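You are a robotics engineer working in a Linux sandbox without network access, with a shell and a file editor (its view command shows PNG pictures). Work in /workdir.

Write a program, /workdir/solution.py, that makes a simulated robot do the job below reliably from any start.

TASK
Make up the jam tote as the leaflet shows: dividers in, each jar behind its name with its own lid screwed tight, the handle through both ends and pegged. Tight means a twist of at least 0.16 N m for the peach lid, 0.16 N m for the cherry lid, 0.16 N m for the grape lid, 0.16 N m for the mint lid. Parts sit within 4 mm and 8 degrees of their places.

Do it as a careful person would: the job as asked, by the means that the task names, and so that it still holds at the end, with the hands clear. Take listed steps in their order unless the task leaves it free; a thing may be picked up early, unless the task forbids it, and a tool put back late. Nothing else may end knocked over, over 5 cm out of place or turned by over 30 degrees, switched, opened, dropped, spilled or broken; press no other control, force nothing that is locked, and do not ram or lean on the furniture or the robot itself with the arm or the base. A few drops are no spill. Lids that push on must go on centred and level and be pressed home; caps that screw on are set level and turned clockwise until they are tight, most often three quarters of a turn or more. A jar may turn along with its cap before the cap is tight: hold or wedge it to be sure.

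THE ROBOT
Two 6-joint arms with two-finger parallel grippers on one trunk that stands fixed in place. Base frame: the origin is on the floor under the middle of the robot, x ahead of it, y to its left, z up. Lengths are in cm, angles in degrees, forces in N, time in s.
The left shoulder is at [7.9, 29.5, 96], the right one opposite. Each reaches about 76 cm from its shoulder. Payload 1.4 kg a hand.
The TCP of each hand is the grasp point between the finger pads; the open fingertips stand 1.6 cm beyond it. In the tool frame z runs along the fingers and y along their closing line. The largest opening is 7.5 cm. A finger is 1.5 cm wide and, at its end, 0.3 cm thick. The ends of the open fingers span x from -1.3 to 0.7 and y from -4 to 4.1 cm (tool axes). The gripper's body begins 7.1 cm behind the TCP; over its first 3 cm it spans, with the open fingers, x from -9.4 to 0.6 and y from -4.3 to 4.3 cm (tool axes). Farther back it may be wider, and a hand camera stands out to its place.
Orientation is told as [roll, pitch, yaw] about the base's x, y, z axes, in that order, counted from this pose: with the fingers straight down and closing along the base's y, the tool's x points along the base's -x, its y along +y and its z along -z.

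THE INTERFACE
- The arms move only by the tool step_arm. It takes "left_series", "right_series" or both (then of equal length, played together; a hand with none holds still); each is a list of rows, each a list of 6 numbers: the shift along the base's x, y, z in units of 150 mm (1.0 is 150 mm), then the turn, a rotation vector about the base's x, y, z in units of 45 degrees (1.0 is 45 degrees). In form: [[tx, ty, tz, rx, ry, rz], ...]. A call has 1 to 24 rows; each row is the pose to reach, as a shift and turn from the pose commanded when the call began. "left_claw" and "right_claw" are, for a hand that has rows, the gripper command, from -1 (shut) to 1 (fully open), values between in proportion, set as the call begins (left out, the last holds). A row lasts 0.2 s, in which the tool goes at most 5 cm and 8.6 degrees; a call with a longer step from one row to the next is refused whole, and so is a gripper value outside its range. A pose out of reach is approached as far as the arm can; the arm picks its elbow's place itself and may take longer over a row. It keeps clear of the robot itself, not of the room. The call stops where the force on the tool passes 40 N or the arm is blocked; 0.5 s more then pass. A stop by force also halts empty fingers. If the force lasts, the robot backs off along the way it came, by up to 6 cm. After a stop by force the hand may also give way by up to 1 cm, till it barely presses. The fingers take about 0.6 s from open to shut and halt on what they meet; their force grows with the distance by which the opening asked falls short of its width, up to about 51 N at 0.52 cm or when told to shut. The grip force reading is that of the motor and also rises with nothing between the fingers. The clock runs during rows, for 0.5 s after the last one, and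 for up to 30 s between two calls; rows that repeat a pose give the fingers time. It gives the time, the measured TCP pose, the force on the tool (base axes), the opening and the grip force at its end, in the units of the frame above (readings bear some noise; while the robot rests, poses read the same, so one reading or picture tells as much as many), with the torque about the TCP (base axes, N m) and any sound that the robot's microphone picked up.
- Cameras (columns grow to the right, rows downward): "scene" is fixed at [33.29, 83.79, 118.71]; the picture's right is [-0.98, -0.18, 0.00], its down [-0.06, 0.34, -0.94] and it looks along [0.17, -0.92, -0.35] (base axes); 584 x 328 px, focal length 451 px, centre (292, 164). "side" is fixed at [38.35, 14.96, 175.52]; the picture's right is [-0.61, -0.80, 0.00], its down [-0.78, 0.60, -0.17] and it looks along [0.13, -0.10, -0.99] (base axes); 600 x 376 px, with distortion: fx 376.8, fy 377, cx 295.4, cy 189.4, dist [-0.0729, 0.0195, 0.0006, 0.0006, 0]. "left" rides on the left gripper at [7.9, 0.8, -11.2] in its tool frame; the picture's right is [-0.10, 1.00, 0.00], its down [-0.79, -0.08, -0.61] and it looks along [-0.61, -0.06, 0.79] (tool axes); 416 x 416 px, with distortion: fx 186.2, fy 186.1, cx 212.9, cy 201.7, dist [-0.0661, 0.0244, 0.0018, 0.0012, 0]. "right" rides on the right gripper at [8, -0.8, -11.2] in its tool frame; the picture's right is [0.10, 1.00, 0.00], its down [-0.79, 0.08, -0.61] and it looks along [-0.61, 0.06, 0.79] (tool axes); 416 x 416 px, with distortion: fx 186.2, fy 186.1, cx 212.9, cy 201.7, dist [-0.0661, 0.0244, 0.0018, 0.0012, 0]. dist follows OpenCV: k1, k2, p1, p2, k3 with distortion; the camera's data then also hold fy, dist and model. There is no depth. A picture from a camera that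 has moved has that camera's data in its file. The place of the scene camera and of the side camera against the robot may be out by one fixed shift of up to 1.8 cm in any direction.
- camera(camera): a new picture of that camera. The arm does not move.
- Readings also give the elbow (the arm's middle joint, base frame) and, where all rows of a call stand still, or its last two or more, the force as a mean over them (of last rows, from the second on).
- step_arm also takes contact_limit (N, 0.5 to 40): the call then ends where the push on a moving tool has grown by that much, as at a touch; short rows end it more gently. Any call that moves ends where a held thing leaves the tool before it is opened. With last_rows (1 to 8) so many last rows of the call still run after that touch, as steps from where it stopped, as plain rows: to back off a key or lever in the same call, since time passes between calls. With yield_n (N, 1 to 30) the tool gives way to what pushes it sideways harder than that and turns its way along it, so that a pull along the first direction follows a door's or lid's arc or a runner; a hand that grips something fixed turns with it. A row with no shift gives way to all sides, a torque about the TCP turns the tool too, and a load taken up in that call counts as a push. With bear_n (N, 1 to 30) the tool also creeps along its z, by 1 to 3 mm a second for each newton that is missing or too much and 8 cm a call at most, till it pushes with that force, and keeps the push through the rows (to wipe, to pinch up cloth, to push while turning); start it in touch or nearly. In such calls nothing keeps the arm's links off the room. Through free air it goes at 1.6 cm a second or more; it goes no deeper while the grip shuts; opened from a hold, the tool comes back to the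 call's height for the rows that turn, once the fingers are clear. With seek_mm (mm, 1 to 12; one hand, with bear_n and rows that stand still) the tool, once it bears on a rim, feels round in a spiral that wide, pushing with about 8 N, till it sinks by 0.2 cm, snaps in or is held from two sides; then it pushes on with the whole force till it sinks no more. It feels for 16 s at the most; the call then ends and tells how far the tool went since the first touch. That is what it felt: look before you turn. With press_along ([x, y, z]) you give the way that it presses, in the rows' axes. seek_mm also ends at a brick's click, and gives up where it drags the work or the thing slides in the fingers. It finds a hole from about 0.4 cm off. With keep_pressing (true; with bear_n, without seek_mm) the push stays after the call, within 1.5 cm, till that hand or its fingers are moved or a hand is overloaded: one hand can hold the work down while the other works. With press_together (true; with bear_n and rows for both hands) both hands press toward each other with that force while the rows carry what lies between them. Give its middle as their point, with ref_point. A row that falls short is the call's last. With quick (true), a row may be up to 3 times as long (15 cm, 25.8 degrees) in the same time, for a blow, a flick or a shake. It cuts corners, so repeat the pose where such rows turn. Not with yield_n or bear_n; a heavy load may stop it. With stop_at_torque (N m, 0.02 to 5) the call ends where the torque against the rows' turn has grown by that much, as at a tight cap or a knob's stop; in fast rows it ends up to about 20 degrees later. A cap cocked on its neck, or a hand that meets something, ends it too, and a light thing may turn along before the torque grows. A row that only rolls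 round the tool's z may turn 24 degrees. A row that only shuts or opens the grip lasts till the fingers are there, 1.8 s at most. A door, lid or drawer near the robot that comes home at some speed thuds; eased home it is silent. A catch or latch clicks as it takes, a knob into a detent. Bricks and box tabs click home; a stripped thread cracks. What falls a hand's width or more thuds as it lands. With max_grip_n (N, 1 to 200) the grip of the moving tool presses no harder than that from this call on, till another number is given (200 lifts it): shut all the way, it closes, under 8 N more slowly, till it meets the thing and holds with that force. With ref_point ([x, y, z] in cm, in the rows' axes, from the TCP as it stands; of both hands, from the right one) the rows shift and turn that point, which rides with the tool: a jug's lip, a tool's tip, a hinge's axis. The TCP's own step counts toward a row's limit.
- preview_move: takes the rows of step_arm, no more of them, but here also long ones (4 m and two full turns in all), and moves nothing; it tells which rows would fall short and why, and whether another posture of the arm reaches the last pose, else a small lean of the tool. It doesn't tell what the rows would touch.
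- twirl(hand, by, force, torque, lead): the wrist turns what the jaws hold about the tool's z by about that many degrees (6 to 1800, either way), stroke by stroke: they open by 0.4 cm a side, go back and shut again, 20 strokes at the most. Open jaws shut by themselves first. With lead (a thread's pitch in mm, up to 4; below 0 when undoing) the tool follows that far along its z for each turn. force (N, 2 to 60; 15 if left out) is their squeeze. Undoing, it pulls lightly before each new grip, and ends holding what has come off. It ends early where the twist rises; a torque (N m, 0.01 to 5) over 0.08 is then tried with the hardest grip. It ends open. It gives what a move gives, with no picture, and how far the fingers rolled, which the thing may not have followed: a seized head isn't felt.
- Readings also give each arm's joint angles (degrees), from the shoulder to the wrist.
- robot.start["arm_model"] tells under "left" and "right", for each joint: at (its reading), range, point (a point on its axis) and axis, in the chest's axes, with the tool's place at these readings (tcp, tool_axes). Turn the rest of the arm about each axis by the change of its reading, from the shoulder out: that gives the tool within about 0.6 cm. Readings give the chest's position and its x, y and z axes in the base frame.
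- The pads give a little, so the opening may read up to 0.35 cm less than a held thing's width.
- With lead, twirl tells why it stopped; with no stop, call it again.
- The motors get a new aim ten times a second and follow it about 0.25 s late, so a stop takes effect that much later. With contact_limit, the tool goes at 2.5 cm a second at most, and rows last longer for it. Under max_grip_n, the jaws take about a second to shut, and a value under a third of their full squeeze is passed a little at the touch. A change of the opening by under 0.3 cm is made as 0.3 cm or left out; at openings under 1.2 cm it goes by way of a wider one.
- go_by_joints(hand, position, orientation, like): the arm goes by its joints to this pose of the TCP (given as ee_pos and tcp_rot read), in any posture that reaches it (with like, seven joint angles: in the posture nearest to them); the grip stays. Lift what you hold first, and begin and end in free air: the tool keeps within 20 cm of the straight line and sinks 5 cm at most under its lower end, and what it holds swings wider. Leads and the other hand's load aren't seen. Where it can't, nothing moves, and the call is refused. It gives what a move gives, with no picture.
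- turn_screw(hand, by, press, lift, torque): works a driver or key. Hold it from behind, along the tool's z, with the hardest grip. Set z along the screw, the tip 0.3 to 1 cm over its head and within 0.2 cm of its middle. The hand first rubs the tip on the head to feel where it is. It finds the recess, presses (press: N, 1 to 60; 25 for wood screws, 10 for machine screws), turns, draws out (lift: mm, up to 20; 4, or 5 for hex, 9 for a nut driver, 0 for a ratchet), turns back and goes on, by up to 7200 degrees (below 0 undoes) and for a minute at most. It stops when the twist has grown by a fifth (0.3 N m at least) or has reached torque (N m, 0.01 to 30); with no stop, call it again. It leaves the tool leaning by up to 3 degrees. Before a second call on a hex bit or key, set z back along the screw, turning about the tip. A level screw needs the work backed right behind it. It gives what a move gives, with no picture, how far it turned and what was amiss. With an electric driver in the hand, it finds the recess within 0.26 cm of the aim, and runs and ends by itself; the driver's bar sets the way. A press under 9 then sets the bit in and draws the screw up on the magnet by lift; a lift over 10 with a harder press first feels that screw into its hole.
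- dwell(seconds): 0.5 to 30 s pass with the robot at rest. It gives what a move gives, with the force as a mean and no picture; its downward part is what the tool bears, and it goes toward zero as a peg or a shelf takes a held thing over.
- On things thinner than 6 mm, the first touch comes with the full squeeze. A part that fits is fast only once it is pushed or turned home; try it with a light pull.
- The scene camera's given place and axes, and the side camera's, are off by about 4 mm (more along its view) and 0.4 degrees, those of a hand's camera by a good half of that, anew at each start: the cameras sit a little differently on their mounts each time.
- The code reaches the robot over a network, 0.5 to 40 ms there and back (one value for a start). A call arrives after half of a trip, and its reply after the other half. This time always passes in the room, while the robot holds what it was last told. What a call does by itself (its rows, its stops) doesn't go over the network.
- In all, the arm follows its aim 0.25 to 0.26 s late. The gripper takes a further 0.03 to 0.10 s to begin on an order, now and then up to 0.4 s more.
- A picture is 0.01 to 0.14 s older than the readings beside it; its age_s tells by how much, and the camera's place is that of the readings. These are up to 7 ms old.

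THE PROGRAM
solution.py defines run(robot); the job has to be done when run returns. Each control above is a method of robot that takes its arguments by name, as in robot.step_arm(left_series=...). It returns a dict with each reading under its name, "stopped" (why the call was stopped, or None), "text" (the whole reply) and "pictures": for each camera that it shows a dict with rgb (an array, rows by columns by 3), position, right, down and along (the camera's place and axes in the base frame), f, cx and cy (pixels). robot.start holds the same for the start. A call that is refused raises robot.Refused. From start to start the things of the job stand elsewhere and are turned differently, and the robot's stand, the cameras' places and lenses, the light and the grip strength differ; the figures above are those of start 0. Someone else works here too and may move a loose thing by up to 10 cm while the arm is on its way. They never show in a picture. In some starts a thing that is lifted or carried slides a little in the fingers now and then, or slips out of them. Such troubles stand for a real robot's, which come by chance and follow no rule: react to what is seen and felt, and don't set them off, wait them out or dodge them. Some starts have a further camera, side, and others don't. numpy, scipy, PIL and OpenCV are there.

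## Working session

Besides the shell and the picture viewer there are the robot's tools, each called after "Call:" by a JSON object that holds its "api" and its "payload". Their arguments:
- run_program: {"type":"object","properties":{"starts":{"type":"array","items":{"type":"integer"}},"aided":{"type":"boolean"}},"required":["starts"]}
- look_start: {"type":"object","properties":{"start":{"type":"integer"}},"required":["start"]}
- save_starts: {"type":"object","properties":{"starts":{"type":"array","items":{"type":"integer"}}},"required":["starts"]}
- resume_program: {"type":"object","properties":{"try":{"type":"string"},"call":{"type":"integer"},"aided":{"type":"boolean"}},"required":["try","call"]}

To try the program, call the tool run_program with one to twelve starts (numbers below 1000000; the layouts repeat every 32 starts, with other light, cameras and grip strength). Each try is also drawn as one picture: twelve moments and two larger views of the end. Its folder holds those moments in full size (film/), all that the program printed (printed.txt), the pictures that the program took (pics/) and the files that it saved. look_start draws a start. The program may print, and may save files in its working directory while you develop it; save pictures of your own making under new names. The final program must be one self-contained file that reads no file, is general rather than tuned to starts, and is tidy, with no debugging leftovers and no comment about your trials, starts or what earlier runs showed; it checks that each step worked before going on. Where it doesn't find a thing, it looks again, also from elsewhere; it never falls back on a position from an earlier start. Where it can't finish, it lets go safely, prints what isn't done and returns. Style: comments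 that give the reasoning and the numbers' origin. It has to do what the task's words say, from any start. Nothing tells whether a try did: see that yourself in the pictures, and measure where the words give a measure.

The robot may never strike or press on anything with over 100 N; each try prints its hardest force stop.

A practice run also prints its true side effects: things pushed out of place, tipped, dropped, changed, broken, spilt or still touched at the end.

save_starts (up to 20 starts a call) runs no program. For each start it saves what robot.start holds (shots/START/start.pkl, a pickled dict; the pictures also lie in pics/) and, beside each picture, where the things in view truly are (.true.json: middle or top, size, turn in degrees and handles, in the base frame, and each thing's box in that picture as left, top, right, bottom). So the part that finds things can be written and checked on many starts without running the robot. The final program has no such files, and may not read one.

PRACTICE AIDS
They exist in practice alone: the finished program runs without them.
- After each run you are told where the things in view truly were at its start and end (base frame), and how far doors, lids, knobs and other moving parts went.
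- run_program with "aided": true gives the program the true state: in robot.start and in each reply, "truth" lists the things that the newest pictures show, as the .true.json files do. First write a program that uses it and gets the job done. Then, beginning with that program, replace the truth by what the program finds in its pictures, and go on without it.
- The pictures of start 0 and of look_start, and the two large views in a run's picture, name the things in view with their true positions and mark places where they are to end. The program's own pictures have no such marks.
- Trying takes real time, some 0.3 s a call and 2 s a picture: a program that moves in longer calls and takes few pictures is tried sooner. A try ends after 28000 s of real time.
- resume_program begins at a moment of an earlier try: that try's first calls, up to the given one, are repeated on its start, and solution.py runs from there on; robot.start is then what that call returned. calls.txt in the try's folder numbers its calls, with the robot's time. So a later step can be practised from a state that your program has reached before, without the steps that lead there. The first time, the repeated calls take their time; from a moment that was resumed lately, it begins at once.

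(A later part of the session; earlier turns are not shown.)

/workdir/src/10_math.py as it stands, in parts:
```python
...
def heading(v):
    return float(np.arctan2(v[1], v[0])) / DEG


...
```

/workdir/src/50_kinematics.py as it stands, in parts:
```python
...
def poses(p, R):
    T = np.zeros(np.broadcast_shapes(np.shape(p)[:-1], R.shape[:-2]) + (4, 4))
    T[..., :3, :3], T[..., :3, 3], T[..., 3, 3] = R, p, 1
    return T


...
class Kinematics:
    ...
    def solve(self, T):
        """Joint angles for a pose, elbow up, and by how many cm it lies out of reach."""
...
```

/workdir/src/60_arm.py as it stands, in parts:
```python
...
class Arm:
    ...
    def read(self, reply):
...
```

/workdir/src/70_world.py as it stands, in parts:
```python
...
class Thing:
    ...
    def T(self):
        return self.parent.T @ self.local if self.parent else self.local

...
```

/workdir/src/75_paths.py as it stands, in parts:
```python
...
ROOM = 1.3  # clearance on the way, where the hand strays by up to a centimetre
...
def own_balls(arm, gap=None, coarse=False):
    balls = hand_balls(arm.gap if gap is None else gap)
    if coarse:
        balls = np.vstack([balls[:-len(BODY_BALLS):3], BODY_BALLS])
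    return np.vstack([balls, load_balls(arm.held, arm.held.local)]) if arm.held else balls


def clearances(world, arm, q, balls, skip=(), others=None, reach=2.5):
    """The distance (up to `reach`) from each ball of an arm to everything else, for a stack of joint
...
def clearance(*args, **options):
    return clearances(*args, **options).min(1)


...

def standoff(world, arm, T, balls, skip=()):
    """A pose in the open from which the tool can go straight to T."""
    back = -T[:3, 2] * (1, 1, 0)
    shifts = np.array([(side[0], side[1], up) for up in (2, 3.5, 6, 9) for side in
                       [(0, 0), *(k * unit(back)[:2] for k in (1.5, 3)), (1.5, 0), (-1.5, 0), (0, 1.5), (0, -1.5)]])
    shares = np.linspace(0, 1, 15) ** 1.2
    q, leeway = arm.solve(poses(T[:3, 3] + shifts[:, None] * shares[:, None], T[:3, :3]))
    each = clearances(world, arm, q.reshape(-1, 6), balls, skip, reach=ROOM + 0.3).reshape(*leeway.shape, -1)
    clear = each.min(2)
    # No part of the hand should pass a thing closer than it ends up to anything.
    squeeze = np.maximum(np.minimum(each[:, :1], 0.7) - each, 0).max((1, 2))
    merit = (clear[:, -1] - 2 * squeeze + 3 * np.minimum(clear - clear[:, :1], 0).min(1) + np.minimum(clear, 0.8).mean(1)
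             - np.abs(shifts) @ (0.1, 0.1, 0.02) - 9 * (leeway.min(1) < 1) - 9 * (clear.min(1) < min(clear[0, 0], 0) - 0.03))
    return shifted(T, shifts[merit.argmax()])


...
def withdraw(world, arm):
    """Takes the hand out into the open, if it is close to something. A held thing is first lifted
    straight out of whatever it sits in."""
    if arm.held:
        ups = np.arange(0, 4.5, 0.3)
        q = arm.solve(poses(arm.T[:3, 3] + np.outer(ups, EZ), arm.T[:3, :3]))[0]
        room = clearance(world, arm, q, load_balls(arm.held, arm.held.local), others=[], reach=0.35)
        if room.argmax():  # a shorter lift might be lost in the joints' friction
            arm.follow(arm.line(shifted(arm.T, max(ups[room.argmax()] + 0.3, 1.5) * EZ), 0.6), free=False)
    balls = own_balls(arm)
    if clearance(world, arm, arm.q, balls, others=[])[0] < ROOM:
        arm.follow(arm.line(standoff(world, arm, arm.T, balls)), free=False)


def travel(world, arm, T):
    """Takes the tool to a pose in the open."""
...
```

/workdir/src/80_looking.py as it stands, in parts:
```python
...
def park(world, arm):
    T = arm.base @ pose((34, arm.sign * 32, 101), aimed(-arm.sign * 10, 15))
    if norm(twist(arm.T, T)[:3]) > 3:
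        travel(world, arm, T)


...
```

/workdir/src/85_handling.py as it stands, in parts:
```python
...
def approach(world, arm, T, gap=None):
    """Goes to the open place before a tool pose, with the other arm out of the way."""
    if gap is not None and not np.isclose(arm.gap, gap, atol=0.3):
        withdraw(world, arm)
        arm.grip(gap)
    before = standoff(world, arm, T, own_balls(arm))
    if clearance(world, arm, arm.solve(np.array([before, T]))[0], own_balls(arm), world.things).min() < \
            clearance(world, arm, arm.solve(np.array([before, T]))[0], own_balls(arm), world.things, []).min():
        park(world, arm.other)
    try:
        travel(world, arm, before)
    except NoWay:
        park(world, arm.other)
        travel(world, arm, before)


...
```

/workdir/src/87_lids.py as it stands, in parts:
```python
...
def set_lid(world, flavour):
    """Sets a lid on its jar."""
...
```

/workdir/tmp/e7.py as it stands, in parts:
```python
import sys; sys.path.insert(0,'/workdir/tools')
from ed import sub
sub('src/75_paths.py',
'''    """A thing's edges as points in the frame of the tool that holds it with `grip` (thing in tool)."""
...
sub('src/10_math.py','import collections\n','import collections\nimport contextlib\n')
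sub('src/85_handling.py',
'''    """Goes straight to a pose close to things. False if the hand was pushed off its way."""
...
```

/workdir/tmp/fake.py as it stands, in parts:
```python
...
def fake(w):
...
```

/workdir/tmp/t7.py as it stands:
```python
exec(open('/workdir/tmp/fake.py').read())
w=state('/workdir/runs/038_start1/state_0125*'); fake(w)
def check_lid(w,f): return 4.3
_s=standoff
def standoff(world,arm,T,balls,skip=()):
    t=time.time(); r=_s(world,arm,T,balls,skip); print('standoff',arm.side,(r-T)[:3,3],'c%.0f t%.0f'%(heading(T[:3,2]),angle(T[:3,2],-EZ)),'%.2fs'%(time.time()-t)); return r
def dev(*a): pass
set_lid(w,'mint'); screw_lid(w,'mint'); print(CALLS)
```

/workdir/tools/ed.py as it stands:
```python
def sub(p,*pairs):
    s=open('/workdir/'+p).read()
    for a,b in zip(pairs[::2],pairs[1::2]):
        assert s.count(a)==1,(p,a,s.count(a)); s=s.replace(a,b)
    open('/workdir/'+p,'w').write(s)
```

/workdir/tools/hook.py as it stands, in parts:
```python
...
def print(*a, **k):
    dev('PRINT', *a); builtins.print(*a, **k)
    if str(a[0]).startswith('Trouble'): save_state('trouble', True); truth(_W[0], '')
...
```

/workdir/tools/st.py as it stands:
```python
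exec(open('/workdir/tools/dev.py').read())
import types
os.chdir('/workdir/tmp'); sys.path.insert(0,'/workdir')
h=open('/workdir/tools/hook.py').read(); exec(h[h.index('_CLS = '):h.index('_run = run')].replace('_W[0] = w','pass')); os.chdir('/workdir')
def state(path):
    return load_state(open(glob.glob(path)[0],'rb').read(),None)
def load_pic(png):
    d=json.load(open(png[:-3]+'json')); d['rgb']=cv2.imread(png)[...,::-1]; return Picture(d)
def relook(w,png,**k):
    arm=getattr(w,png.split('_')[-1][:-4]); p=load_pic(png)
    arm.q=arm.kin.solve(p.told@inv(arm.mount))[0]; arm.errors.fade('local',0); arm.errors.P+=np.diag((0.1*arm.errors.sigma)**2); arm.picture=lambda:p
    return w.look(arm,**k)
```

```bash
cd /workdir; cat > tmp/t8.py <<'E'
exec(open('/workdir/tmp/fake.py').read())
w=state('/workdir/runs/038_start1/state_0125*'); fake(w)
_s=standoff
def standoff(world,arm,T,balls,skip=()):
    if arm.held and heading(T[:3,2])>80:
      print(T[:3,3])
      for sh in ((0,0,9),(0,1.5,9),(0,1.5,6),(0,3,6),(-3,0,3),(-6,0,3),(-6,2,3),(0,-1.5,2)):
        q,l=arm.solve(poses(T[:3,3]+np.linspace(0,1,10)[:,None]*sh,T[:3,:3])); print(sh,clearance(world,arm,q,balls).round(1),l.min().round(),q[-1].round())
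      raise SystemExit
    return _s(world,arm,T,balls,skip)
def dev(*a): pass
set_lid(w,'mint')
E
OMP_NUM_THREADS=1 python3 tmp/t8.py
```

```text
[-0.2  -8.75  7.96]
(0, 0, 9) [ 0.  -0.9 -1.4 -1.5 -1.6 -1.5 -1.4 -1.  -1.  -0.9] 15.0 [  7. -38.  41.  71. -56. -71.]
(0, 1.5, 9) [ 0.  -1.  -1.6 -1.8 -1.9 -1.8 -1.9 -1.8 -1.9 -2. ] 16.0 [  8. -38.  42.  68. -56. -68.]
(0, 1.5, 6) [ 0.  -0.7 -1.3 -1.8 -2.  -2.  -1.9 -1.9 -1.8 -2.1] 21.0 [  8. -37.  47.  62. -56. -68.]
(0, 3, 6) [ 0.  -0.7 -1.4 -1.8 -1.7 -1.8 -1.8 -2.1 -2.3 -2.7] 22.0 [ 10. -38.  48.  59. -55. -65.]
(-3, 0, 3) [ 0.  -0.3 -0.7 -0.9 -1.2 -1.3 -1.3 -1.3 -1.1 -1. ] 27.0 [  7. -43.  64.  53. -56. -70.]
(-6, 0, 3) [ 0.  -0.4 -0.8 -0.8 -0.8 -0.8 -0.8 -0.4  0.2  0.4] 27.0 [  8. -49.  76.  47. -56. -69.]
(-6, 2, 3) [ 0.  -0.4 -1.  -1.1 -1.2 -1.2 -1.3 -1.2 -1.  -1.5] 27.0 [ 10. -49.  76.  43. -55. -65.]
(0, -1.5, 2) [ 0.  -0.1 -0.2 -0.3 -0.4 -0.3 -0.4 -0.4 -0.3 -0.2] 24.0 [  5. -34.  50.  62. -57. -74.]
```

```bash
cd /workdir; cat > tmp/e8.py <<'E'
import sys; sys.path.insert(0,'/workdir/tools')
from ed import sub
sub('src/75_paths.py','def standoff(world, arm, T, balls, skip=()):','def standoff(world, arm, T, balls, others=None):',
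'balls, skip, reach=ROOM + 0.3)','balls, others=others, reach=ROOM + 0.3)')
sub('src/85_handling.py','''    before = standoff(world, arm, T, own_balls(arm))
    if clearance(world, arm, arm.solve(np.array([before, T]))[0], own_balls(arm), world.things).min() < \\
            clearance(world, arm, arm.solve(np.array([before, T]))[0], own_balls(arm), world.things, []).min():
        park(world, arm.other)
''','''    balls = own_balls(arm)
    before = standoff(world, arm, T, balls, others=[])
    ends = arm.solve(np.array([before, T]))[0]
    if (clearances(world, arm, ends, balls) < clearances(world, arm, ends, balls, others=[])).any():
        park(world, arm.other)
''')
E
python3 tmp/e8.py; sed -i 's/def standoff(world,arm,T,balls,skip=()):/def standoff(world,arm,T,balls,others=None):/; s/_s(world,arm,T,balls,skip)/_s(world,arm,T,balls,others)/' tmp/t7.py; OMP_NUM_THREADS=1 python3 tmp/t7.py; grep -n "settle\|pick\|STATE\|look True.*tote" runs/038_start9/dev.txt | sed -n 1,200p | awk '/tote/ {s=$0; sub(/.*\| tote/,"",s); sub(/\|.*/,"",s); split(s,a,"[][]"); n=split(a[2],b," "); if (b[1]^2+b[2]^2>0.09) print substr($0,1,220)} /STATE/ {print}'
```

```text
standoff right [0.  0.  3.5] c-5 t60 0.19s
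standoff right [0. 0. 9.] c85 t60 0.36s
standoff right [0. 0. 9.] c85 t60 0.45s
standoff left [-1.01  1.11  9.  ] c-48 t55 0.33s
standoff left [-1.01  1.11  9.  ] c-48 t55 0.39s
[104]
43:[58] STATE put-the-left-divider-in
51:[70] look True 0.7s r 0.85/1680 [0.15 0.33 0.12] | tote 0.86/1222 [-0.69 -0.22  0.11  0.41 -0.62  2.1 ] | divider 0.64/21 [ 0.17  0.39  0.12  1.28 -0.26 -0.16]
61:[83] STATE put-the-right-divider-in
108:[148] STATE put-the-peach-jar-behind-its-name
133:[180] STATE put-the-mint-jar-behind-its-name
168:[224] STATE put-the-grape-jar-behind-its-name
187:[252] STATE put-the-cherry-jar-behind-its-name
191:[254] STATE end
```

```bash
cd /workdir; sed -n 20,56p runs/038_start9/dev.txt | cut -c1-250; awk -F'[][]' '$2>=18 && $2<=68' runs/038_start9/moves.txt | sed 's/asked.*xyz/xyz/' | awk '{print}' | grep -E "xyz miss \[ *-?[0-9]*\.?[0-9]* +-?[0-9.]* +-?[0-9.]* *\]" | cut -c1-140 | awk 'NR%1==0' | head -40
```

```text
[28] travel calls 1 0.0s left at [-15.49  22.24   9.24] course -8 tilt 32 q [ -9. -76. 112.  25.  19. -12.] err [0.06 0.05 0.1 ]
[29] look True 0.2s l 0.76/972 [0.31 0.01 0.12]
[30] travel calls 1 0.0s right at [-12.19 -25.09   8.24] course 5 tilt 23 q [ 11. -50.  75.  66.  24.   6.] err [-0.07 -0.14  0.13]
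[31] look True 0.2s r 0.91/713 [ 0.03 -0.02 -0.  ]
[31] survey calls 31 12.4s 
[32] travel calls 1 0.0s left at [ 2.51 25.64  9.52] course 49 tilt 27 q [-11. -39.  49.  61. -20. -60.] err [0.07 0.02 0.05]
[33] look True 0.1s l 0.60/342 [-0.04 -0.02 -0.01]
[35] travel calls 1 0.1s left at [-11.18   7.54   6.61] course 0 tilt 50 q [-43. -59. 102.   4. -31. -33.] err [0.04 0.08 0.16]
[36] look True 0.3s l 0.79/1289 [ 0.11  0.03 -0.02] | divider 0.70/39 [ 0.15 -0.    0.   -0.02 -0.01  0.4 ]
[38] look True 0.3s l 0.75/1128 [ 0.02 -0.    0.07] | divider 0.85/33 [ 0.   -0.    0.   -0.01  0.02  0.06]
[40] settle calls 2 0.0s (True, array([ 0.01,  0.09,  0.02, -0.08,  0.03,  0.17]))
[43] pick calls 10 0.9s left divider gap 0.31
[44] travel calls 1 0.1s left at [-0.67  5.32  9.5 ] course 0 tilt 50 q [-36. -46.  73.  17. -26. -28.] err [0.11 0.05 0.11]
[45] look True 0.4s l 0.83/1630 [ 0.04 -0.01  0.02] | tote 0.86/1215 [-0.02 -0.    0.   -0.02 -0.07 -0.13] | divider 0.69/27 [ 0.09 -0.02  0.11 -0.24  1.19  0.02]
[46] travel calls 1 0.1s right at [ 2.66 -8.22 12.93] course 35 tilt 38 q [ 15. -43.  53.  47. -16. -12.] err [ 0.12  0.11 -0.03]
[49] look True 0.8s l 0.81/1641 [-0.02 -0.01 -0.  ] r 0.83/1307 [-0.    0.01 -0.03] | tote 0.85/2018 [ 0.01 -0.   -0.    0.01  0.05  0.06] | divider 0.78/53 [-0.14  0.05  0.04  0.37 -1.12  0.74]
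[51] settle calls 2 0.0s (True, array([ 0.03,  0.07, -0.12,  0.17, -0.02,  0.14]))
[52] dipped [-0.05 -0.04  3.14  0.3   0.45 -0.03] 3.1999999999999997
[53] felt [-0.04  0.04  2.49  0.01  0.16 -0.08] 3.1999999999999997
[53] set_in calls 7 0.9s 
[54] press_home calls 1 0.0s (np.True_, array([ 0.01, -0.01,  0.08, -0.08, -0.03,  0.21]))
[58] look True 0.7s l 0.83/1630 [-0.03 -0.02 -0.12] r 0.81/1294 [-0.02  0.01  0.02] | tote 0.84/1994 [-0.05  0.02  0.01 -0.01  0.04  0.05] | divider 0.62/25 [-0.08  0.02 -0.05  0.02 -0.81 -0.45]
[58] verify divider [-0.02 -0.01  0.02] 0.8751622841467875 (0.6192184425074692, 25)
[58] STATE put-the-left-divider-in
[60] travel calls 1 0.2s left at [-21.4  36.8  26.2] course -10 tilt 15 q [  6. -92.  84.  81.   4.  14.] err [ 0.03  0.04 -0.05]
[62] travel calls 2 0.1s right at [-11.18   4.     5.13] course -0 tilt 50 q [ 45. -50.  92.  11.  33.  35.] err [0.13 0.01 0.23]
[63] look True 0.9s r 0.74/1390 [ 0.1  -0.04 -0.03] | divider 0.44/43 [-0.09  0.24  0.   -0.08 -0.04  5.98]
[65] look True 0.8s r 0.76/1202 [-0.   -0.08 -0.02] | divider 0.31/34 [-0.1   0.01  0.    0.06  0.01 -0.15]
[65] settle calls 0 0.0s (True, array([ 0.01, -0.  , -0.07, -0.1 , -0.09, -0.37]))
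[68] pick calls 10 2.2s right divider gap 0.31
[69] travel calls 1 0.0s right at [-0.7  -5.32  9.56] course -1 tilt 50 q [ 27. -51.  83.  14.  22.  21.] err [-0.    0.06  0.01]
[70] look True 0.7s r 0.85/1680 [0.15 0.33 0.12] | tote 0.86/1222 [-0.69 -0.22  0.11  0.41 -0.62  2.1 ] | divider 0.64/21 [ 0.17  0.39  0.12  1.28 -0.26 -0.16]
[71] travel calls 1 0.0s left at [ 2.51  6.19 13.06] course -41 tilt 50 q [-21. -44.  60.  26.  25.   1.] err [ 0.03  0.03 -0.08]
[74] look True 0.7s r 0.75/1658 [ 0.05 -0.01 -0.03] l 0.63/1126 [0.15 0.23 0.18] | tote 0.81/1755 [ 0.04 -0.05 -0.03 -0.05  0.05 -0.13] | divider 0.71/55 [ 0.26 -0.   -0.01 -0.19 -0.79 -0.35]
[76] settle calls 2 0.0s (True, array([-0.01,  0.06,  0.15,  0.61,  0.  ,  0.02]))
[77] dipped [ 0.07 -0.06  3.14 -0.84  0.18 -0.02] 3.1999999999999997
[78] felt [-0.23 -0.15  2.4  -0.25  0.77  0.06] 3.1999999999999997
[18] r q [  4.8 -52.6  75.8  47.6 -23.7 -61.8] xyz miss [ 0.07 -0.03  0.  ] F [-2.9 -1.3  0. ]
[20] l q [  6.3 -91.7  83.5  81.7   4.6  13.6] xyz miss [ 0.14 -0.01  0.07] F [2.4 0.4 1.5]
[21] r q [  1.9 -35.1  51.7  33.3 -32.3 -46.2] xyz miss [ 0.   -0.05  0.09] F [-3.4 -0.4  0.2]
[23] l q [-12.2 -34.1  43.4  55.1   8.2 -64.1] xyz miss [-0.22  0.06 -0.06] F [-3.5  0.7  0.6]
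[25] r q [ -2.4 -88.3  81.5  84.5  -2.3 -10.5] xyz miss [ 0.01 -0.07 -0.02] F [2.  1.  0.4]
[26] l q [-26.7 -40.4  51.6  57.    8.1 -79.9] xyz miss [-0.22 -0.23 -0.02] F [-2.9  2.3 -0.4]
[28] l q [ -9.3 -75.7 111.7  25.3  18.8 -12.2] xyz miss [-0.07  0.   -0.13] F [ 2.  -0.4  0.5]
[30] r q [ 10.7 -50.1  74.5  65.9  23.6   5.6] xyz miss [ 0.06  0.14 -0.13] F [-2.6 -1.2  0.4]
[32] l q [-11.4 -39.4  49.2  61.  -19.7 -60.4] xyz miss [-0.03 -0.04 -0.02] F [-4.1  0.9  0. ]
[35] l q [-43.1 -59.2 102.3   4.3 -31.1 -33.4] xyz miss [-0.06 -0.09 -0.16] F [ 1.9 -1.6 -0.6]
[37] l q [-43.1 -54.  103.7  -2.5 -31.4 -33.7] xyz miss [-0.06  0.   -0.05] F [-0.3 -0.1  1.4]
[39] l q [-43.1 -53.1 101.7  -1.6 -32.8 -32.5] xyz miss [-0.1   0.07  0.03] F [-0.8  2.8  1. ]
[40] l q [-43.2 -53.6 103.6  -2.8 -31.4 -33.8] xyz miss [-0.   -0.08 -0.02] F [ 1.1 -2.  -1.1]
[42] l q [-43.2 -56.7 103.1   0.7 -31.4 -34.3] xyz miss [ 0.03 -0.08  0.1 ] F [-0.6  0.1 -1.8]
[43] l q [-43.1 -60.  102.4   4.4 -31.2 -34.3] xyz miss [0.02 0.01 0.1 ] F [ 0.   0.1 -1.9]
[44] l q [-36.4 -46.5  72.8  17.5 -26.3 -27.7] xyz miss [-0.1  -0.03 -0.1 ] F [-3.2  1.5  0. ]
[46] r q [ 14.7 -43.   53.3  46.7 -15.6 -12.4] xyz miss [-0.12 -0.1   0.03] F [-3.9  0.3 -1. ]
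[47] l q [-36.6 -44.7  75.3  12.3 -27.1 -27.2] xyz miss [0.04 0.02 0.06] F [0.1 0.3 0.5]
[50] l q [-35.3 -45.2  76.2  12.4 -27.  -27.1] xyz miss [ 0.01  0.25 -0.17] F [ 1.8 -2.3 -1.1]
[51] l q [-36.2 -44.   73.8  13.6 -25.5 -27.1] xyz miss [-0.02 -0.07  0.12] F [-1.9  2.4  0.4]
[52] l q [-36.2 -43.3  73.7  13.7 -25.7 -27.1] xyz miss [ 0.14 -0.1   0.58] F [-3.7  2.8  2.2]
[53] l q [-36.1 -42.8  74.8  11.7 -25.6 -27. ] xyz miss [-0.04  0.04 -0.36] F [ 3.7 -2.2 -0.6]
[54] l q [-36.2 -39.7  75.4   7.9 -25.9 -27.3] xyz miss [ 0.01 -0.01  0.08] F [ 0.7 -0.1  1.1]
[56] l q [-36.1 -46.8  73.5  16.4 -26.  -27.2] xyz miss [-0.08  0.11 -0.13] F [-0.7 -0.4 -1.6]
[60] l q [  6.  -92.2  84.5  81.1   4.3  13.6] xyz miss [-0.02 -0.06  0.03] F [ 1.3 -0.8  1.3]
[61] r q [ 14.9 -43.7  50.   50.  -15.9 -12.5] xyz miss [ 0.04  0.06 -0.02] F [-0.2  0.  -1.7]
[62] r q [ 45.2 -50.3  91.9  11.3  33.   34.7] xyz miss [-0.14 -0.   -0.22] F [ 1.6  2.2 -1. ]
[64] r q [ 43.1 -50.5  99.1  -0.1  27.4  27.4] xyz miss [-0.1   0.08 -0.06] F [-0.3  0.2  2. ]
[67] r q [ 42.4 -50.9  98.9   1.4  27.2  29.5] xyz miss [ 0.07 -0.17 -1.64] F [  5.1   3.5 -10. ]
[68] r q [ 42.1 -60.3  95.9  12.7  25.9  27.4] xyz miss [0.27 0.22 0.63] F [-0.4  0.2 -0.1]
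```

```bash
cd /workdir && wc -l src/*.py && ls runs | tail -5
```

```text
   107 src/10_math.py
   139 src/20_shapes.py
   122 src/30_things.py
   283 src/40_vision.py
   105 src/50_kinematics.py
   270 src/60_arm.py
   269 src/70_world.py
   158 src/75_paths.py
   131 src/80_looking.py
   392 src/85_handling.py
   168 src/87_lids.py
   161 src/88_handle.py
   151 src/90_job.py
  2456 total
038_start1
038_start10
038_start14
038_start3
038_start9
```

```bash
cd /workdir && cat src/90_job.py src/87_lids.py
```

```text
# ---------------------------------------------------------------- the job

ORDER = ("peach", "mint", "grape", "cherry")  # the end cells first, while their neighbours leave room
ATTEMPTS = 6


def next_loose(world, things, near):
    """Of several like things, the one that is in a hand, or else the loose one nearest to a point."""
    return min((t for t in things if not isinstance(t.parent, Thing)),
               key=lambda t: np.inf if t.local is None else (t.parent is None) * (norm(t.T[:3, 3] - near) + 100 * t.astray))


def verify(world, thing, goal, arm):
    """Looks whether a thing sits at its goal in its parent's frame. If not, it counts as loose again."""
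    world.look(arm, arm.other, focus=[world.tote, thing])
    if not seen(thing):
        inspect(world, arm, outline(thing.shape, thing.T), [thing])
    miss = twist(goal, thing.local)[:3]
    dev('verify', thing.name, miss, angle(thing.local[:3, 2], EZ), thing.support)
    if not seen(thing, 0.3):
        thing.lose()
        raise Trouble(f"the {thing.name} does not show in its place")
    if np.hypot(*miss[:2]) > 0.5 or abs(miss[2]) > 0.3 or angle(thing.local[:3, 2], EZ) > 7:
        thing.put(thing.T, None, [0.2] * 3, [2] * 3)
        raise Trouble(f"the {thing.name} does not sit in its place")


def insert_divider(world, y):
    tote, goal, yaws = world.tote, pose((0, y, FLOOR_Z)), (0, 180)
    divider = next_loose(world, world.dividers, apply(tote.T, goal[:3, 3]))
    arm = place(world, divider, grips_at((0, 0, 2.5), yaws, TILTS), DIVIDER_T, tote, goal, yaws,
                WALL_Z - FLOOR_Z, (0.08, 0.08, 0.25), (3, 1.5, 1))
    withdraw(world, arm)
    verify(world, divider, goal, arm)
    divider.put(tote.T @ goal, tote, (0.05, 0.06, 0.02), (1, 0.3, 0.7))


def insert_jar(world, flavour):
    """Takes a jar by its neck, which is 3.9 cm across, and sets it into its cell."""
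    tote, jar, goal = world.tote, world.jars[flavour], cell(flavour)
    arm = place(world, jar, grips_at((0, 0, 5.13), ROUND, TILTS), 3.9, tote, goal, ROUND,
                WALL_Z - FLOOR_Z, (0.13, 0.13, 0.25), (2.5, 2.5, 10))
    withdraw(world, arm)
    verify(world, jar, goal, arm)
    jar.put(tote.T @ pose(np.r_[jar.local[:2, 3], FLOOR_Z]), tote, (0.15, 0.15, 0.02), [0.3] * 3)


def fallen(thing):
    """Whether a loose thing lies on its side, or did when it was taken; the handle, on the bare board."""
    if thing.local is None or isinstance(thing.parent, Thing):
        return False
    T = thing.rest if thing.parent else thing.T
    return T[2, 3] < BAR_HALF[2] + 0.4 if thing.shape is BAR else abs(T[2, 2]) < 0.7


def stand_up(world, thing):
    """Pinches a fallen jar by its body, or a flat divider by its ends, and stands it on the board."""
    tilts, spots = np.arange(-135, 136, 5.0), free_spots(world, thing, np.eye(3), x=(-14, 2))
    if thing.shape is not DIVIDER:
        return set_up(world, thing, grips_at((0, 0, 3.3), ROUND, tilts), 2 * JAR_R, spots)
    # Either long edge may be its top.
    grips, flip = grips_at((0, 0, 2.3), (90, -90), tilts), about(DIVIDER.middle, turn(EX, 180))
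    set_up(world, thing, np.hstack([grips, flip @ grips]), 2 * DIVIDER_HALF, np.vstack([spots, spots @ flip]))
    if thing.T[2, 2] < 0:
        thing.put(thing.T @ flip)


def to_do(world):
    """The steps that are still open, in the leaflet's order: (what, function, its arguments)."""
    tote, bar = world.tote, world.bar
    empty = lambda things, host, side: not any(t.parent is host and t.local[1, 3] * side > 0 for t in things)
    name = lambda side: "left" if side > 0 else "right"
    steps = [(f"stand the {t.name} up", stand_up, [t]) for t in [*world.dividers, *world.jars.values()] if fallen(t)]
    steps += [(f"put the {name(y)} divider in", insert_divider, [y]) for y in SLOT_Y if empty(world.dividers, tote, y)]
    steps += [(f"put the {f} jar behind its name", insert_jar, [f]) for f in ORDER if world.jars[f].parent is not tote]
    for f in ORDER:
        steps += [(f"set the {f} lid on", set_lid, [f])] * (world.lids[f].parent is not world.jars[f])
        steps += [(f"screw the {f} lid tight", screw_lid, [f])] * (not world.lids[f].tight)
    steps += [("lift the handle off the board", perch_bar, [])] * int(fallen(bar))
    steps += [("put the handle through both ends", thread_bar, [])] * (bar.parent is not tote)
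    return steps + [(f"peg the handle's {name(k)} end", insert_peg, [k]) for k in (1, -1) if empty(world.pegs, bar, k)]


def recover(world):
    """After a trouble: finds out what the hands still hold, frees them otherwise, and looks at the tote."""
    for arm in world.arms:
        if arm.held:
            arm.grip(0, rows=5)
            if arm.gap < 0.6 * arm.pinch:
                arm.held.lose()
                arm.held = None
        if not arm.held:
            if arm.shut:
                arm.grip(min(arm.gap + 1.0, WIDEST))
            withdraw(world, arm)
    arm, tote = min(world.arms, key=lambda a: (a.held is not None, norm(a.T[:3, 3]))), world.tote
    tote.disturb(1.5)
    tote.astray = not (inspect(world, arm, outline(TOTE, tote.T), [tote], 22) and seen(tote))


def work(world):
    """Does the open steps one by one, each up to ATTEMPTS times."""
    tries, troubled = collections.Counter(), False
    while steps := to_do(world):
        what, step, arguments = steps[0]
        if tries[what] >= ATTEMPTS:
            return
        try:
            if troubled:
                troubled = False
                recover(world)
            require(world, world.tote)
            search_for(world, [t for t in world.things if t.parent is None and (t.local is None or t.astray) and not t.missed])
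            if to_do(world)[:1] != steps[:1]:
                continue
            step(world, *arguments)
            tries[what] += 1
            save_state(what.replace(' ', '-').replace("'", ''))
        except Trouble as trouble:
            print(f"Trouble ({what}): {trouble}")
            tries[what] += 1
            troubled = True


def finish(world):
    """Puts down what is still in a hand, and takes both hands away from the work."""
    for arm in world.arms:
        try:
            if arm.held and not (arm.held is world.bar and (at_post(world, 1)[1] or at_post(world, -1)[1])):
                put_down(world, arm)
            elif arm.shut:
                arm.grip(min(arm.gap + 1.2, WIDEST))
                arm.held = None
            park(world, arm)
        except Trouble as trouble:
            print(f"Trouble (clearing the {arm.side} hand): {trouble}")


def run(robot):
    world = World(robot)
    try:
        survey(world)
    except Trouble as trouble:
        print(f"Trouble (looking round): {trouble}")
    if world.views:
        work(world)
        finish(world)
    left = [what for what, _, _ in to_do(world)]
    print("Not done: " + "; ".join(left) if left else "The tote is made up.")


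# ---------------------------------------------------------------- lids
# No hand can reach the tote with its fingers upright, and the posts and neighbours leave little
# room, so a lid is turned in strokes, the slanted hand swinging round it. Fingers cannot get at a jar
# in its cell; pressing it on the tote's floor holds it, with about 0.012 N m for each newton. The
# torque reading is too rough to tell 0.16 N m, so the press sets the twist: once the lid is home, it
# tightens until the jar turns along, at about 0.3 N m.

LID_OPENING = 5.3
CATCH_TURN, CATCH_PRESS = 45, 8  # degrees and N: lightly while the thread catches
RUN_TURN, RUN_PRESS = 310, 14  # 240 of thread, 20 of tightening, and a fifth more for the jar's creeping along
TIGHT_TURN, TIGHT_PRESS = 60, 24  # the twist grows by 0.01 N m a degree, and half of a stroke is at the full press
MOST_STROKES = 45
COURSES = np.arange(-180, 180, 2.5)


def lid_grips(courses, tilts):
    """Grips 2 mm short of the lid's middle, which keeps the fingertips off the tote's ends."""
    grips = grips_at((0, 0, 1.05), courses, tilts)
    grips[..., :3, 3] -= 0.2 * unit(grips[..., :3, 2] * (1, 1, 0))
    return grips


def cell(flavour):
    """A jar's place in the tote; at the ends 0.5 mm off the middle, so that its lid clears the post."""
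    return pose((0, np.clip(CELL_Y[flavour], -7.9, 7.9), FLOOR_Z))


def arcs(world, arm, flavour):
    """For each tilt, the best range of courses over which a hand can turn a lid: (merit, from, to)."""
    found, skip = [], [world.lids[flavour], world.jars[flavour]]
    at = pose(apply(world.tote.T @ cell(flavour), LID_SEAT * EZ))
    for row in rate(world, arm, at @ lid_grips(COURSES, TILTS), LID_OPENING, skip, 0.4):
        best = -np.inf, 0, 0
        for a, b in np.flatnonzero(np.diff(np.r_[0, row > -np.inf, 0])).reshape(-1, 2):
            for low, high in itertools.combinations(range(a, b), 2):
                if 3 <= high - low <= 28:
                    best = max(best, (np.log(high - low) + 0.4 * row[low:high + 1].min(), COURSES[high], COURSES[low]))
        found.append(best)
    return np.array(found)


def check_lid(world, flavour):
    """Looks with both cameras whether a lid sits level and centred on its jar, and gives its height."""
    lid, jar = world.lids[flavour], world.jars[flavour]
    for _ in range(2):
        jar.disturb()
        lid.disturb()
        if world.look(*world.arms, focus=[jar, lid]) and seen(lid, 0.3):
            break
        if world.tote.astray:
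            raise Trouble("the tote was moved")
    else:
        lid.lose()
        raise Trouble(f"the {lid.name} does not show on its jar")
    if lid.local[2, 3] > LID_REST + 0.2 or angle(lid.T[:3, 2], EZ) > 5:
        lid.put(lid.T, None, [0.1] * 3, [2] * 3)
        raise Trouble(f"the {lid.name} sits askew")
    return lid.local[2, 3]


def set_lid(world, flavour):
    """Sets a lid on its jar."""
    lid, jar = world.lids[flavour], world.jars[flavour]
    arm = place(world, lid, lid_grips(ROUND, TILTS), 2 * LID_R, jar, pose((0, 0, LID_REST)), ROUND,
                JAR_H - LID_REST, (0.08, 0.08, 0.15), (1.2, 1.2, 6))
    lid.turned = lid.tightened = 0.0
    withdraw(world, arm)
    lid.put(jar.T @ pose((0, 0, check_lid(world, flavour))), jar, (0.02, 0.02, 0.05), [0.3] * 3)


class Turner:
    """A hand at work on the lid of a jar in the tote, over the arc that suits best."""

    def __init__(self, world, flavour):
        self.world, self.flavour = world, flavour
        self.lid, self.jar = world.lids[flavour], world.jars[flavour]
        options = np.array([arcs(world, arm, flavour) for arm in world.arms])
        which, row = np.unravel_index(options[..., 0].argmax(), options.shape[:2])
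        merit, self.start, self.end = options[which, row]
        if merit == -np.inf:
            raise Trouble(f"no room to turn the {self.lid.name}")
        self.arm, self.tilt, self.strokes = world.arms[which], TILTS[row], 0
        self.centre = inv(lid_grips([0], [self.tilt])[0, 0])[:3, 3]  # the lid's, in the tool frame

    def offset(self):
        """From the middle of the cell to the lid, seen from above."""
        return (self.lid.T - self.world.tote.T @ cell(self.flavour))[:3, 3] * (1, 1, 0)

    def tool(self, course, follow=1):
        """The tool's pose on a course. Across the fingers it aims at the middle of the cell, so that
        shutting centres the jar; along them it follows the lid, or else aims at the middle too."""
        ahead, offset = turn(EZ, course)[:, 0], self.offset()
        return pose(self.lid.T[:3, 3] - offset + follow * ahead * (ahead @ offset)) @ lid_grips([course], [self.tilt])[0, 0]

    def straddle(self):
        """Brings the open fingers round the lid, and the other hand's camera to watch."""
        world, arm = self.world, self.arm
        approach(world, arm, self.tool(self.start), LID_OPENING)
        if not confirm(world, arm, world.tote):
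            approach(world, arm, self.tool(self.start), LID_OPENING)
        watch(world, arm, [*map(self.tool, np.linspace(self.start, self.end, 4)), arm.T], outline(self.lid.shape, self.lid.T))
        check_lid(world, self.flavour)
        descend(arm, self.tool(self.start))

    def swing(self, course):
        """Takes the open fingers round the lid to a course, and looks. Gives the lid's height."""
        self.arm.follow(self.arm.line(self.tool(course), 1.3, self.centre), hold=2)
        return check_lid(self.world, self.flavour)

    def pinch(self, course):
        if not settle(self.world, self.arm, self.tool(course), GRIP_POINT, (0.25, 0.25, 0.2), (3, 3, 5), 5, [self.jar]):
            raise Trouble(f"the fingers do not get round the {self.lid.name}")
        self.arm.grip(0)
        if abs(self.arm.gap - 2 * LID_R) > 0.45:
            raise Trouble(f"the fingers missed the {self.lid.name}")

    def release(self):
        tote = self.world.tote
        self.arm.grip(LID_OPENING)
        self.jar.put(tote.T @ cell(self.flavour), tote, (0.15, 0.15, 0.01), [0.2] * 3)
        tote.disturb(0.3)

    def stroke(self, press, most=90):
        """Bears down on the gripped lid, turns it clockwise and eases off, all in one brisk move that
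        turns from the start, since an arm that stands under a hard press is stopped as blocked.
        Gives the degrees made."""
        arm, before = self.arm, self.arm.T
        end = max(self.end, self.start - most)
        way = twist(before @ pose(self.centre), self.tool(end, 0) @ pose(self.centre))
        shares = np.linspace(0, 1, max(7, int((self.start - end) / 6)))[1:]
        q = arm.solve(np.array([twisted(before @ pose(self.centre), u * way) @ pose(-self.centre) for u in np.r_[shares, 1, 1]]))[0]
        down = -np.outer(press * np.r_[0.4, 0.8, np.ones(len(shares) - 2), 0.5, 0], EZ)
        arm.follow(q, push=np.c_[down, np.cross(arm.pose(q)[:, :3, :3] @ self.centre, down) / 100], quick=True)
        self.strokes += 1
        if self.strokes > MOST_STROKES:
            raise Trouble(f"the {self.lid.name} does not turn")
        return 0 if arm.reply["stopped"] else -twist(before, arm.T)[5] / DEG


def screw_lid(world, flavour):
    """Runs a lid down its thread and tightens it, then shoves the jar to the middle of its cell."""
    turner = Turner(world, flavour)
    turner.straddle()
    lid, height = turner.lid, check_lid(world, flavour)
    dev('turner', flavour, turner.arm.side, turner.tilt, turner.start, turner.end, rel(world, flavour))
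    while lid.tightened < TIGHT_TURN:
        if lid.turned > 2 * RUN_TURN:
            raise Trouble(f"the {lid.name} does not go down its thread")
        turner.pinch(turner.start)
        if lid.turned < RUN_TURN or height > LID_SEAT + 0.13:
            lid.turned += turner.stroke(CATCH_PRESS if lid.turned < CATCH_TURN else RUN_PRESS)
        else:
            lid.tightened += turner.stroke(TIGHT_PRESS, 24)
        turner.release()
        height = turner.swing(turner.start)
        dev('stroke total %.0f + %.0f z %.2f' % (lid.turned, lid.tightened, height), turner.offset()[:2], lid.support, rel(world, flavour))
    for course in (turner.start, turner.end) * 2:
        if norm(turner.offset()) < 0.25:
            break
        turner.swing(course)
        turner.pinch(course)
        turner.release()
        check_lid(world, flavour)
        dev('centred', turner.offset()[:2], rel(world, flavour))
    lid.tight = True
    withdraw(world, turner.arm)
```

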